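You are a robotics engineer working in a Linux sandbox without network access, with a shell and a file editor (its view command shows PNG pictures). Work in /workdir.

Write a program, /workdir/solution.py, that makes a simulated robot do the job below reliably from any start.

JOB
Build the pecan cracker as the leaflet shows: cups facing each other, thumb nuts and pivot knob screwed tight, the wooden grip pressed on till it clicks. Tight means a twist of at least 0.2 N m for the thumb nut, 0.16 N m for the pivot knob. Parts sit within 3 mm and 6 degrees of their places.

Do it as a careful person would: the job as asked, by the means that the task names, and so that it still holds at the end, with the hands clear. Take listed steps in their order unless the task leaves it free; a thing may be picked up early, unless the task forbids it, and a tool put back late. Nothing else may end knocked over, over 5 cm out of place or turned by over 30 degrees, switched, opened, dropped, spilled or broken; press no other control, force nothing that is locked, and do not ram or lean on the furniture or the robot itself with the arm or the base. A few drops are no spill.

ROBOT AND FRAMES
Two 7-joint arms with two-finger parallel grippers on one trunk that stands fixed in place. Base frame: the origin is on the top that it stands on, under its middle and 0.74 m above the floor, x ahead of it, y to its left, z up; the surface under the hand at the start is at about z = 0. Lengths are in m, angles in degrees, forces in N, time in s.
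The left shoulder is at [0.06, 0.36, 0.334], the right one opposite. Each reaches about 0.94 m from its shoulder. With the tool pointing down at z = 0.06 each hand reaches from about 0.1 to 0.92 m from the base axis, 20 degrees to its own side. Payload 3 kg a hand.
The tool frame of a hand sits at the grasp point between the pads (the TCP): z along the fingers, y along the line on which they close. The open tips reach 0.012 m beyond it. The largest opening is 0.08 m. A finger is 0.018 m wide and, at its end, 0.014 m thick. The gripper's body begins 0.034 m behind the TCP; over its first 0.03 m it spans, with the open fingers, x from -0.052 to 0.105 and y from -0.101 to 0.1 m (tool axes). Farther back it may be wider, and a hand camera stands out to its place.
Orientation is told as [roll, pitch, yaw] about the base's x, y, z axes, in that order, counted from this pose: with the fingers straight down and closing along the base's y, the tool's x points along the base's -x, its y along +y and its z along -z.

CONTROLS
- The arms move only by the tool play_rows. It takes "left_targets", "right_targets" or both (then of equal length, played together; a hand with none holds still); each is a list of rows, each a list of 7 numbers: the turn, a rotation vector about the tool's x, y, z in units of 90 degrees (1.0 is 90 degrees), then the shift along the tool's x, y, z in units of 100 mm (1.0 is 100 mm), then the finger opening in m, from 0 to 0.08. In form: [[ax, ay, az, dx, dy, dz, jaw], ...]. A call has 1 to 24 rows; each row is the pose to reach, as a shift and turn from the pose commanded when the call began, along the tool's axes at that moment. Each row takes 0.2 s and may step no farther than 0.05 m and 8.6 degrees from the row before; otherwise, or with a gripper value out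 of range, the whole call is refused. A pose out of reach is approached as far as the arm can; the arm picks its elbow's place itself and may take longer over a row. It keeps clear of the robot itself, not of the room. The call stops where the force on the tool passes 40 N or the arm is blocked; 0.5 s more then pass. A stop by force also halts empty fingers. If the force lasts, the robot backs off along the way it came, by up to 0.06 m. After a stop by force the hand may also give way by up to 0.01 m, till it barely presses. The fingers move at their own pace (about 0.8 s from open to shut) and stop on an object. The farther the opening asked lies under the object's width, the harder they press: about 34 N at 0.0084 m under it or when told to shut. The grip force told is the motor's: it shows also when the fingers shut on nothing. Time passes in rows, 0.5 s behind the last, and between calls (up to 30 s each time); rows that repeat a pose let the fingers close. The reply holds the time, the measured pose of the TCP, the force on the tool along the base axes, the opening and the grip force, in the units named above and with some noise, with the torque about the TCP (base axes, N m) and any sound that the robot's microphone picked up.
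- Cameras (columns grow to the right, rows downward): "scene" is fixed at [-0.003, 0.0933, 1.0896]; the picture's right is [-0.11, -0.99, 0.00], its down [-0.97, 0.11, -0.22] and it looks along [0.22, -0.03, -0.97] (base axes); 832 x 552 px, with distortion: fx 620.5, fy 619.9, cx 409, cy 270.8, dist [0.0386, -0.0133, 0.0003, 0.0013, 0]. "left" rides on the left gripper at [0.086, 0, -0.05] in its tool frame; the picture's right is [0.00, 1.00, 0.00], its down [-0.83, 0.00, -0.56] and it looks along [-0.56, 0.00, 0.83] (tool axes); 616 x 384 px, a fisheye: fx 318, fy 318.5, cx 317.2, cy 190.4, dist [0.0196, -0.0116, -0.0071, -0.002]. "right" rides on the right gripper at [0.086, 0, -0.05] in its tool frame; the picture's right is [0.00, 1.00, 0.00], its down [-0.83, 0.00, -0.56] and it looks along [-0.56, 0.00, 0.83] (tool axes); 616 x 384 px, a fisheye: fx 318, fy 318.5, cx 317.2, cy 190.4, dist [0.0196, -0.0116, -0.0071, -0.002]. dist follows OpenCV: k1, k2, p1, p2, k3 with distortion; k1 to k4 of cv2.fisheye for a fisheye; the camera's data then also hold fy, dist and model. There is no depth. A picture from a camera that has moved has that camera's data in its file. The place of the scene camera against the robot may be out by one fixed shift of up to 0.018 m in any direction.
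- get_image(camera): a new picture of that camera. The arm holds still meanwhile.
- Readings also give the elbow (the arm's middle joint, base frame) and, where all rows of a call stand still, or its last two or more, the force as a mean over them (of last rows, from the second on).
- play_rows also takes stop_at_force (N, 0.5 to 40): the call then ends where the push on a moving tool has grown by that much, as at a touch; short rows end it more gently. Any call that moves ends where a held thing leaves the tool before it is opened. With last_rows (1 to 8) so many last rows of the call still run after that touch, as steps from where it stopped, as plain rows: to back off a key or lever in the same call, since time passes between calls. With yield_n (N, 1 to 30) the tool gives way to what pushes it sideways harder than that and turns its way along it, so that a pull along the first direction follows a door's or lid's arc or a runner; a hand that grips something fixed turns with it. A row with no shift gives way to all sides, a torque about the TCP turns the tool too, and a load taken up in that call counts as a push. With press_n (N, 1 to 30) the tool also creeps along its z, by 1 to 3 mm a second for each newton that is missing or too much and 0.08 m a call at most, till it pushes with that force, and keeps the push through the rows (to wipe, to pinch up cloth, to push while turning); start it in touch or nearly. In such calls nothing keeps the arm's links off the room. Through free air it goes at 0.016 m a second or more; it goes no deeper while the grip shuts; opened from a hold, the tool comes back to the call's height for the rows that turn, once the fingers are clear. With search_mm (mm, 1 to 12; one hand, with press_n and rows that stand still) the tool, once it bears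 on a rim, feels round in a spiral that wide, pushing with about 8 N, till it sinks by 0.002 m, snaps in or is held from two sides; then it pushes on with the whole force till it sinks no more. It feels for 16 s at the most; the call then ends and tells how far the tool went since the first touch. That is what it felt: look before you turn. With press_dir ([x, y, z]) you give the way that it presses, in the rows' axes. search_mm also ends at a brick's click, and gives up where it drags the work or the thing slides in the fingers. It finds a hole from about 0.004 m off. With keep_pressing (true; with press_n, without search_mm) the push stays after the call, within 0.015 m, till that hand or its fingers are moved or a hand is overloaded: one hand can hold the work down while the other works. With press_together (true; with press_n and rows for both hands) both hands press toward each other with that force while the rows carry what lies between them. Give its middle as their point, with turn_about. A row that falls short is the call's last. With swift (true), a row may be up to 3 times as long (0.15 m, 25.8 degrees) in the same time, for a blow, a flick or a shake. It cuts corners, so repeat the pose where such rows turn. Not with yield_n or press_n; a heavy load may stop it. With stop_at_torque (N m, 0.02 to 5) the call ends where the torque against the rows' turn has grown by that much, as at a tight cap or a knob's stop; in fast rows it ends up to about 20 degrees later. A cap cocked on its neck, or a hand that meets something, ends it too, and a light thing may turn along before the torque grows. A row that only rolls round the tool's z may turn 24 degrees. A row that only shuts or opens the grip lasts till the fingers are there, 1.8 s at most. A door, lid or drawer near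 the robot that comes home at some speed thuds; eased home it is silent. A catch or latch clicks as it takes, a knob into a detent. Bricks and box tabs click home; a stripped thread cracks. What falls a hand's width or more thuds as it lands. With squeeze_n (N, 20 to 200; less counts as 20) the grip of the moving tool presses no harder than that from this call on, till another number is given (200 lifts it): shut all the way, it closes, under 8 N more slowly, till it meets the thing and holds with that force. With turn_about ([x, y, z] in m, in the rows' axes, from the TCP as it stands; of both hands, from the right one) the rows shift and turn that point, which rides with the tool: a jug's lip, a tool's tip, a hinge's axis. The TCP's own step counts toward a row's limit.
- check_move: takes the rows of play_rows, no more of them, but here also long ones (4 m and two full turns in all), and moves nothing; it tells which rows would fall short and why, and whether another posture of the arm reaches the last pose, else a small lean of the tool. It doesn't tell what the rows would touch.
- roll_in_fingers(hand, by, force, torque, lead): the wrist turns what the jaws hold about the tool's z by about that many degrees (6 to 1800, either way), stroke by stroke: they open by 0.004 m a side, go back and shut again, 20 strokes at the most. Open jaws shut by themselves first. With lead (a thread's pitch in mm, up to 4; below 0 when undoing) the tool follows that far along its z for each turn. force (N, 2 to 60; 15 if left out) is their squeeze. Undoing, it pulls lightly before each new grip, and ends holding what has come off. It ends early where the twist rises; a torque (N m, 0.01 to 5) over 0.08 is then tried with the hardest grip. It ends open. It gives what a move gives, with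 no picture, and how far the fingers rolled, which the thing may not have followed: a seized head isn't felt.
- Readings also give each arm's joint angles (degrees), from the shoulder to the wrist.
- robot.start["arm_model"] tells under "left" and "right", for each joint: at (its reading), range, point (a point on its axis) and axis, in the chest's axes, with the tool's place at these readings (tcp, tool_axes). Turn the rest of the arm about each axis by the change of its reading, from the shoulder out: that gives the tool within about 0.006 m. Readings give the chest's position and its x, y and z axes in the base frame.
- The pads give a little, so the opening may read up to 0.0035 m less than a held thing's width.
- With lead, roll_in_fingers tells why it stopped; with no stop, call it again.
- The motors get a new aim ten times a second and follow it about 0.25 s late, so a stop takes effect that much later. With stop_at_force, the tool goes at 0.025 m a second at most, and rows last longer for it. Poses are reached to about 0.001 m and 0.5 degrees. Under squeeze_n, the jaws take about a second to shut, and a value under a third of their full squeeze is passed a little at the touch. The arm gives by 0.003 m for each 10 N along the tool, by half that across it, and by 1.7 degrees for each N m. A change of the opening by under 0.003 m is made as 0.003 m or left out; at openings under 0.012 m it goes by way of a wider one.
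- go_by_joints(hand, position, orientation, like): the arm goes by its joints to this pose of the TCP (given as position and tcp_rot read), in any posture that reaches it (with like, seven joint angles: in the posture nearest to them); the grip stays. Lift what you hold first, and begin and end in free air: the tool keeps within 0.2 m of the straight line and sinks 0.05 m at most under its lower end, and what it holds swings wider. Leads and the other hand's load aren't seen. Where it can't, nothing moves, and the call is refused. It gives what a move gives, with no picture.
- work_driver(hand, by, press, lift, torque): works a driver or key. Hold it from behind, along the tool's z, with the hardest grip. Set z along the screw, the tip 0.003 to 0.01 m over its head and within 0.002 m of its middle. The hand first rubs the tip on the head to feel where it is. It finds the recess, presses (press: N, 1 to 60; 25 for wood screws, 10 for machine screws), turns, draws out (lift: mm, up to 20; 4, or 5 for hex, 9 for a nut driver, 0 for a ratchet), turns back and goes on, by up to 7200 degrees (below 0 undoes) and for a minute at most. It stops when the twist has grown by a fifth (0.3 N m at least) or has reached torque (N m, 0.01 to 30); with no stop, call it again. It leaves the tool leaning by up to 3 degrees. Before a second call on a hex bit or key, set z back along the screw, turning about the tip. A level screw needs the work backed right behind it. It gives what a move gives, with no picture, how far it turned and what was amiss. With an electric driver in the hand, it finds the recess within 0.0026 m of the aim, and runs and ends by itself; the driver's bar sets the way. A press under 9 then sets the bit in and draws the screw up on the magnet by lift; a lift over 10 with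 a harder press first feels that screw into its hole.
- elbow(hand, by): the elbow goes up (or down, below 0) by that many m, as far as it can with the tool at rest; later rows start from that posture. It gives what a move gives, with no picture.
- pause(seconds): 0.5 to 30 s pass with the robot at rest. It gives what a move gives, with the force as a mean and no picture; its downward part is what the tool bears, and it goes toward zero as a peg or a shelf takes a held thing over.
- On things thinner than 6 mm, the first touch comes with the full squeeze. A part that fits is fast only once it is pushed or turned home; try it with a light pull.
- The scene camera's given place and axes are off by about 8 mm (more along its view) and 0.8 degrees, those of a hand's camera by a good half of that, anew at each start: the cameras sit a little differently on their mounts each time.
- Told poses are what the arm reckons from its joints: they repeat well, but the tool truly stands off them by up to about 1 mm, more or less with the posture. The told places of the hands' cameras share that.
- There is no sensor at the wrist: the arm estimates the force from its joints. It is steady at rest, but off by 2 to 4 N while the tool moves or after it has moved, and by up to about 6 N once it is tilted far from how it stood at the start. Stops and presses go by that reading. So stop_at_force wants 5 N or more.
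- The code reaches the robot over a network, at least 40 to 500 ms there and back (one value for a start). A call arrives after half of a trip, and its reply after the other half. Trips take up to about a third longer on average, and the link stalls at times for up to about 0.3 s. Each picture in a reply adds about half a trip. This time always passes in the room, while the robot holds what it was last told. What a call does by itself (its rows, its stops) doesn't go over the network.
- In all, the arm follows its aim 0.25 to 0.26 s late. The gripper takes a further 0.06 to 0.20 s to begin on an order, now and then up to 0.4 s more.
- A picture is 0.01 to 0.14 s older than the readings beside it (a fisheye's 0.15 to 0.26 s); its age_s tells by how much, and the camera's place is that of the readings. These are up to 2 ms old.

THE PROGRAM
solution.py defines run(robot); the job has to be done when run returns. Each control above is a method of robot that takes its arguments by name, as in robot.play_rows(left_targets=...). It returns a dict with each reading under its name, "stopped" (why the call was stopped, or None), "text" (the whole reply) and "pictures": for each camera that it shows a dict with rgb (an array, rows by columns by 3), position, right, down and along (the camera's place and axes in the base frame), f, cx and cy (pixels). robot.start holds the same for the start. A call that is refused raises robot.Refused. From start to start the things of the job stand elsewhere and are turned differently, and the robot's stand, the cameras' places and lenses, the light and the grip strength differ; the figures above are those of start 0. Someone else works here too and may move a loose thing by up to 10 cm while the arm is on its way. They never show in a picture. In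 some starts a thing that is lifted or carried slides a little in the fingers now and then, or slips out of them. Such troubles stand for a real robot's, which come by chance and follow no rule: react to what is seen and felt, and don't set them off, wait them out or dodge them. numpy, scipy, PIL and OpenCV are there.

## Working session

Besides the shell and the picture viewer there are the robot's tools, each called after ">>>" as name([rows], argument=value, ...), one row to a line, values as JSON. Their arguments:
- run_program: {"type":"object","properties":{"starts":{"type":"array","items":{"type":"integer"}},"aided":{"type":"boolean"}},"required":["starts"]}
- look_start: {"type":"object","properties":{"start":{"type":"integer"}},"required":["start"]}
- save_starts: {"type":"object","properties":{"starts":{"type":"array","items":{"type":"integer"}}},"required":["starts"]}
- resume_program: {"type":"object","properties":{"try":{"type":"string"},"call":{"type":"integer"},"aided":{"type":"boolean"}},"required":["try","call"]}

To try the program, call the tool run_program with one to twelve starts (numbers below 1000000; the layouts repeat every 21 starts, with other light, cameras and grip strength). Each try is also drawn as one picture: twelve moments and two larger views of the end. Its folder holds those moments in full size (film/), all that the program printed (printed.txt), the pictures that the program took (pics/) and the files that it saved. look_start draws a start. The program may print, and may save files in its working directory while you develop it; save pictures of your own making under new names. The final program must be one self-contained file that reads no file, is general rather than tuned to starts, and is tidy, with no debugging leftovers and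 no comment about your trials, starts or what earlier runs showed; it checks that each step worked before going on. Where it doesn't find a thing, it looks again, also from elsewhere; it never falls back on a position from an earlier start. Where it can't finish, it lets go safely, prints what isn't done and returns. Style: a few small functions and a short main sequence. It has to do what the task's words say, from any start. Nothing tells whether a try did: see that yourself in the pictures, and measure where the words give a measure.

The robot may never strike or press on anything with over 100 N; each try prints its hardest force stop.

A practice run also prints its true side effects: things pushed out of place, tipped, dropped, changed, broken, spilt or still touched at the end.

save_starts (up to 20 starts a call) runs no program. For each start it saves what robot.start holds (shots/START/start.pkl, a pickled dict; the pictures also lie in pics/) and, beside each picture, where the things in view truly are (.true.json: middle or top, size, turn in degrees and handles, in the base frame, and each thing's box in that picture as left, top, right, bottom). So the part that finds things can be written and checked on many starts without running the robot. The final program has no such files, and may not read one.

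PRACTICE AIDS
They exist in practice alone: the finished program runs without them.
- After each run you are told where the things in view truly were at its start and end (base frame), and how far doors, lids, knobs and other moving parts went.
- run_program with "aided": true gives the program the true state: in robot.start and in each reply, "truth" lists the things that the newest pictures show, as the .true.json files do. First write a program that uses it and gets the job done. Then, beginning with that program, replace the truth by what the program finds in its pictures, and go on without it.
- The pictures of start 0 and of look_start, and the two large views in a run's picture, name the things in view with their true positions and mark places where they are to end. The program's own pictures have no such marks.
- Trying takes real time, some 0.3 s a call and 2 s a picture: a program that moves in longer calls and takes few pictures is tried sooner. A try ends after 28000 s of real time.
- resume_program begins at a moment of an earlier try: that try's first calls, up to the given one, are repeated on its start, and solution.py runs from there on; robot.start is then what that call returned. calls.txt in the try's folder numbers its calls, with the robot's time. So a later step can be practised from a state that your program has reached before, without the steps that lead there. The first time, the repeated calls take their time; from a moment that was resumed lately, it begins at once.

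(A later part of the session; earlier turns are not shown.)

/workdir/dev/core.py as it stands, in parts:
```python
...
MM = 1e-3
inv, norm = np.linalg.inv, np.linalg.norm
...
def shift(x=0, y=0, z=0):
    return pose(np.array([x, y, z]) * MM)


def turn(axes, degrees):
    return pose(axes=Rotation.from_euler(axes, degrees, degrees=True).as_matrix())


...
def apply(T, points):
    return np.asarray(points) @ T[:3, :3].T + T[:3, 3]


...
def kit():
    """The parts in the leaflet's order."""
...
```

```bash
cd /workdir; cmp solution.py tmp/final_v3.py && echo final; ls runs/040_start144 runs/040_start144/film; cat runs/040_start151/printed.txt; tail -3 runs/040_start151/calls.txt
cat > tmp/ends040.txt <<'E'
139 331 -51 -74 | 316 0 33 -74 | 304 43 43 -75 | 336 -66 56 -75 | 335 -64 62 105 | 401 -146 37 | 333 -165 60 -75 | 354 -131 61 -75 | 316 0 60 -74 | 308 -71 73 | 303 49 66 | 362 -56 73 | 402 -146 65 | 257 -185 77
140 343 -150 90 | 345 -204 33 90 | 344 -248 43 91 | 344 -135 56 90 | 343 -136 62 -89 | 301 -39 37 | 372 -40 60 90 | 343 -68 61 -88 | 345 -204 60 90 | 371 -136 73 | 344 -254 66 | 315 -137 73 | 301 -40 65 | 450 -40 77
141 340 34 -91 | 340 88 33 -91 | 342 132 43 -92 | 340 18 56 -91 | 339 21 62 -91 | 380 -77 37 | 308 -76 60 -91 | 338 -49 61 -91 | 341 89 60 89 | 367 20 73 | 342 138 66 | 311 21 73 | 379 -77 65 | 230 -75 77
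142 319 134 -76 | 306 186 33 -76 | 296 231 43 -77 | 322 118 56 -76 | 321 120 62 104 | 385 36 37 | 315 20 60 -77 | 338 53 61 104 | 306 186 60 103 | 349 128 73 | 294 235 66 | 294 115 73 | 385 37 65 | 239 3 77
143 342 -19 -103 | 355 34 33 -103 | 365 79 43 -104 | 339 -33 56 -103 | 340 -31 62 77 | 358 -135 37 | 288 -119 60 -103 | 323 -98 61 77 | 355 34 60 -103 | 312 -25 73 | 367 -38 73 | 366 83 66 | 358 -135 65 | 212 -102 77
144 363 161 -94 | 366 215 33 86 | 371 259 43 -94 | 362 146 56 -94 | 363 148 62 -94 | 397 48 37 | 326 53 60 -93 | 358 78 61 86 | 366 215 60 -93 | 370 265 66 | 390 146 73 | 334 150 73 | 398 49 65 | 248 57 77
145 410 -143 96 | 416 -197 33 96 | 420 -242 43 96 | 408 -127 56 95 | 408 -130 62 -84 | 357 -38 37 | 427 -30 60 96 | 401 -60 61 -83 | 415 -196 60 96 | 436 -127 73 | 380 -133 73 | 420 -246 66 | 356 -38 65 | 505 -22 77
147 355 50 -90 | 354 103 33 -90 | 355 149 43 -90 | 354 35 56 -90 | 355 37 62 90 | 396 -60 37 | 325 -60 60 -90 | 355 -32 61 90 | 355 103 60 -90 | 327 37 73 | 383 37 73 | 355 154 66 | 396 -60 65 | 247 -60 77
148 377 134 94 | 380 80 33 94 | 384 35 43 94 | 376 150 56 95 | 375 147 62 -85 | 327 241 37 | 398 246 60 94 | 370 217 61 94 | 380 81 60 94 | 404 149 73 | 384 30 66 | 348 145 73 | 327 241 65 | 476 252 77
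149 365 32 -93 | 368 85 33 -93 | 371 132 43 -94 | 365 17 56 -93 | 364 20 62 -93 | 401 -79 37 | 329 -75 60 -94 | 361 -50 61 -94 | 368 86 60 87 | 371 136 66 | 393 18 73 | 337 21 73 | 401 -80 65 | 251 -70 77
150 346 -40 -103 | 359 12 33 76 | 370 57 43 -103 | 343 -54 56 -104 | 343 -52 62 -104 | 362 -156 37 | 292 -139 60 -103 | 327 -119 61 76 | 360 13 60 76 | 371 -59 73 | 371 62 66 | 316 -46 73 | 362 -156 65 | 216 -121 77
151 362 -123 -86 | 359 -69 33 94 | 356 -25 43 -87 | 364 -139 56 -86 | 364 -136 62 94 | 412 -230 37 | 340 -235 60 -86 | 368 -206 61 94 | 360 -68 60 94 | 335 -138 73 | 391 -134 73 | 355 -19 66 | 412 -230 65 | 262 -240 77
E
cd dev; OPENBLAS_NUM_THREADS=1 python3 - <<'E'
from core import *
K=kit(); order=[0,1,2,3,7,8,10,12,None,None,None,9,11]
for l in open('/workdir/tmp/ends040.txt'):
    g=[list(map(float,x.split())) for x in l.split('|')]; s,bx,by,yaw=g[0]; B=shift(bx,by)@turn('z',yaw); D=[];A=[]
    for i,v in zip(order,g[1:]):
        p=apply(inv(B),np.array(v[:3])*MM)
        c=[K[i]] if i is not None else K[4:7]
        d,t=min(((norm(p-apply(t.seat,t.model.middle))/MM,t) for t in c),key=lambda x:x[0]); D.append((d,t.name))
        if len(v)>3: per=360/len(t.turns); A.append(abs((v[3]-yaw+per/2)%per-per/2))
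    print(int(s),'worst %.1f mm (%s)'%max(D),'worst %.0f deg'%max(A))
E
```

```text
final
runs/040_start144:
calls.txt
film
film.png
pics
printed.txt
solution.py

runs/040_start144/film:
00_0s.png
01_53s.png
02_99s.png
03_242s.png
04_378s.png
05_631s.png
06_863s.png
07_1064s.png
08_1313s.png
09_1795s.png
10_2219s.png
11_2634s.png
pivot knob: there is no room to turn it
981 1534.9 s get_image
982 1538.0 s go_by_joints
983 1539.7 s go_by_joints
139 worst 1.7 mm (grip) worst 1 deg
140 worst 2.1 mm (shell guard) worst 2 deg
141 worst 1.2 mm (pivot knob) worst 1 deg
142 worst 2.6 mm (grip) worst 1 deg
143 worst 1.6 mm (anvil) worst 1 deg
144 worst 1.9 mm (grip) worst 1 deg
145 worst 1.4 mm (lever) worst 1 deg
147 worst 1.5 mm (shell pan) worst 0 deg
148 worst 1.4 mm (toggle link) worst 1 deg
149 worst 2.3 mm (grip) worst 1 deg
150 worst 2.0 mm (shell guard) worst 1 deg
151 worst 2.2 mm (shell guard) worst 1 deg
```

View /workdir/runs/040_start151/film.png

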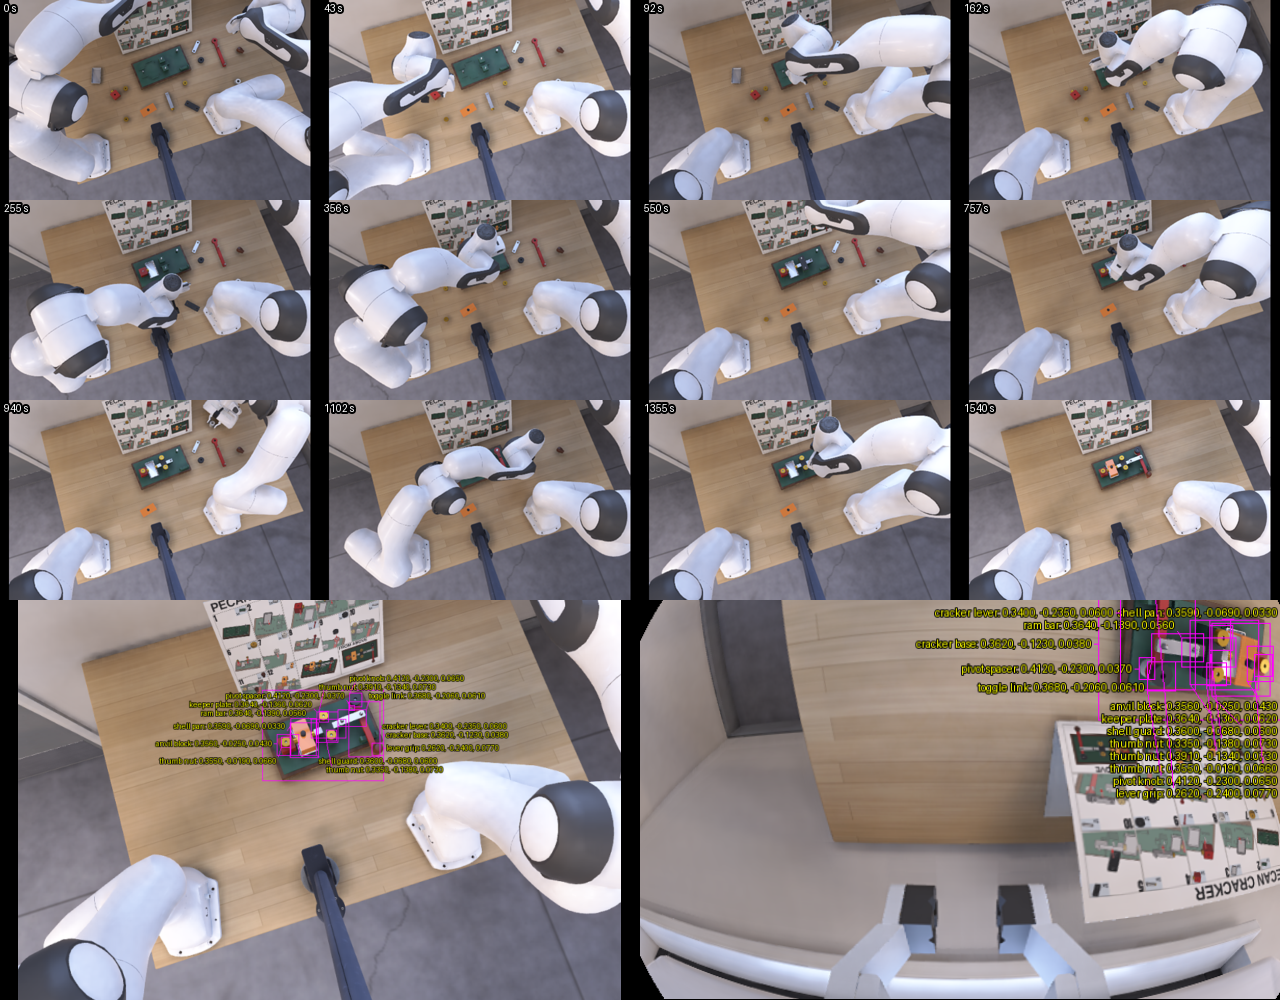

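View /workdir/runs/040_start144/film.png

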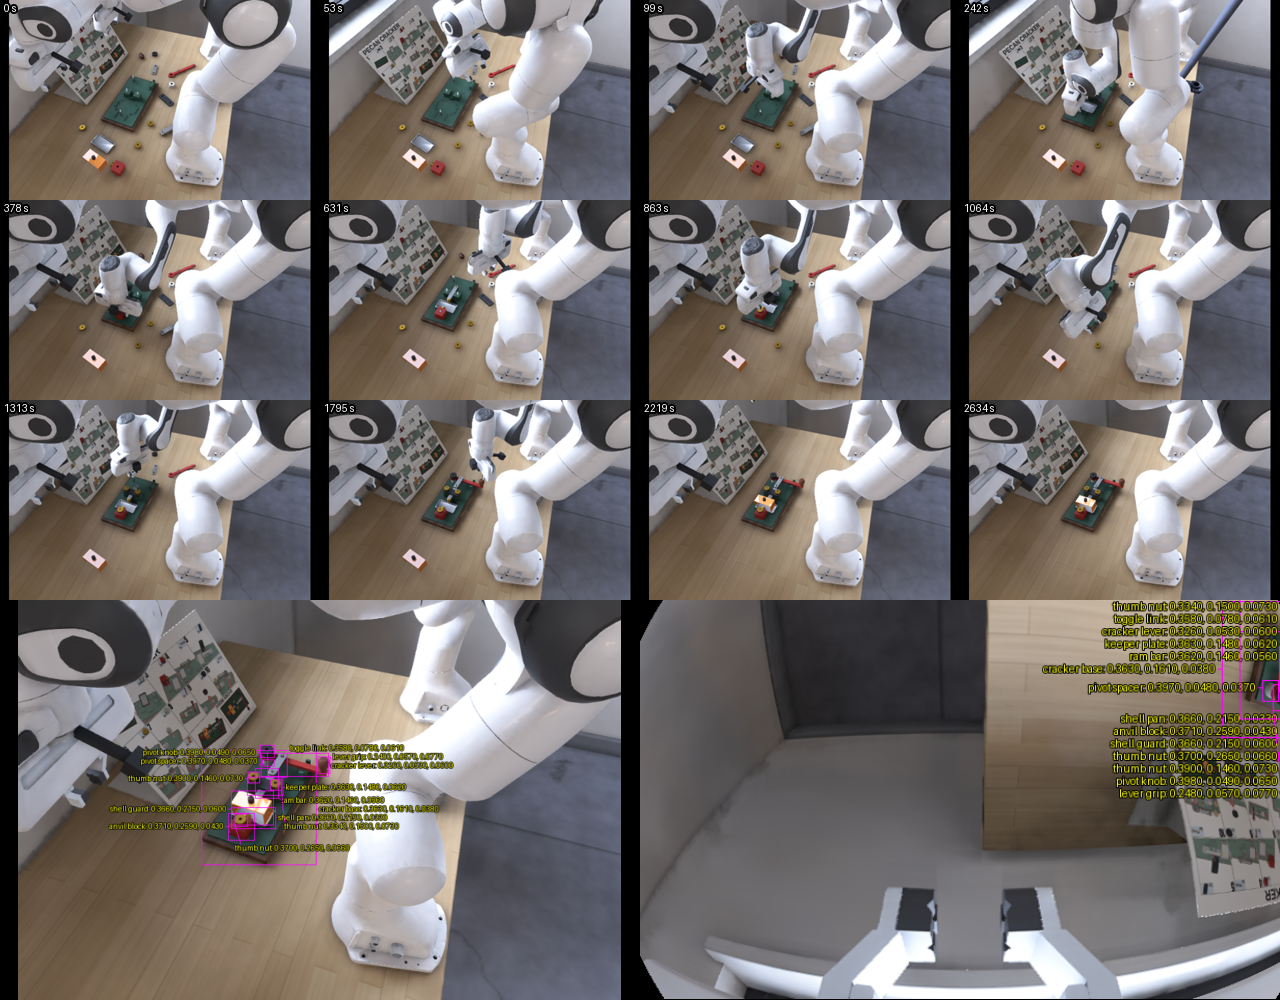

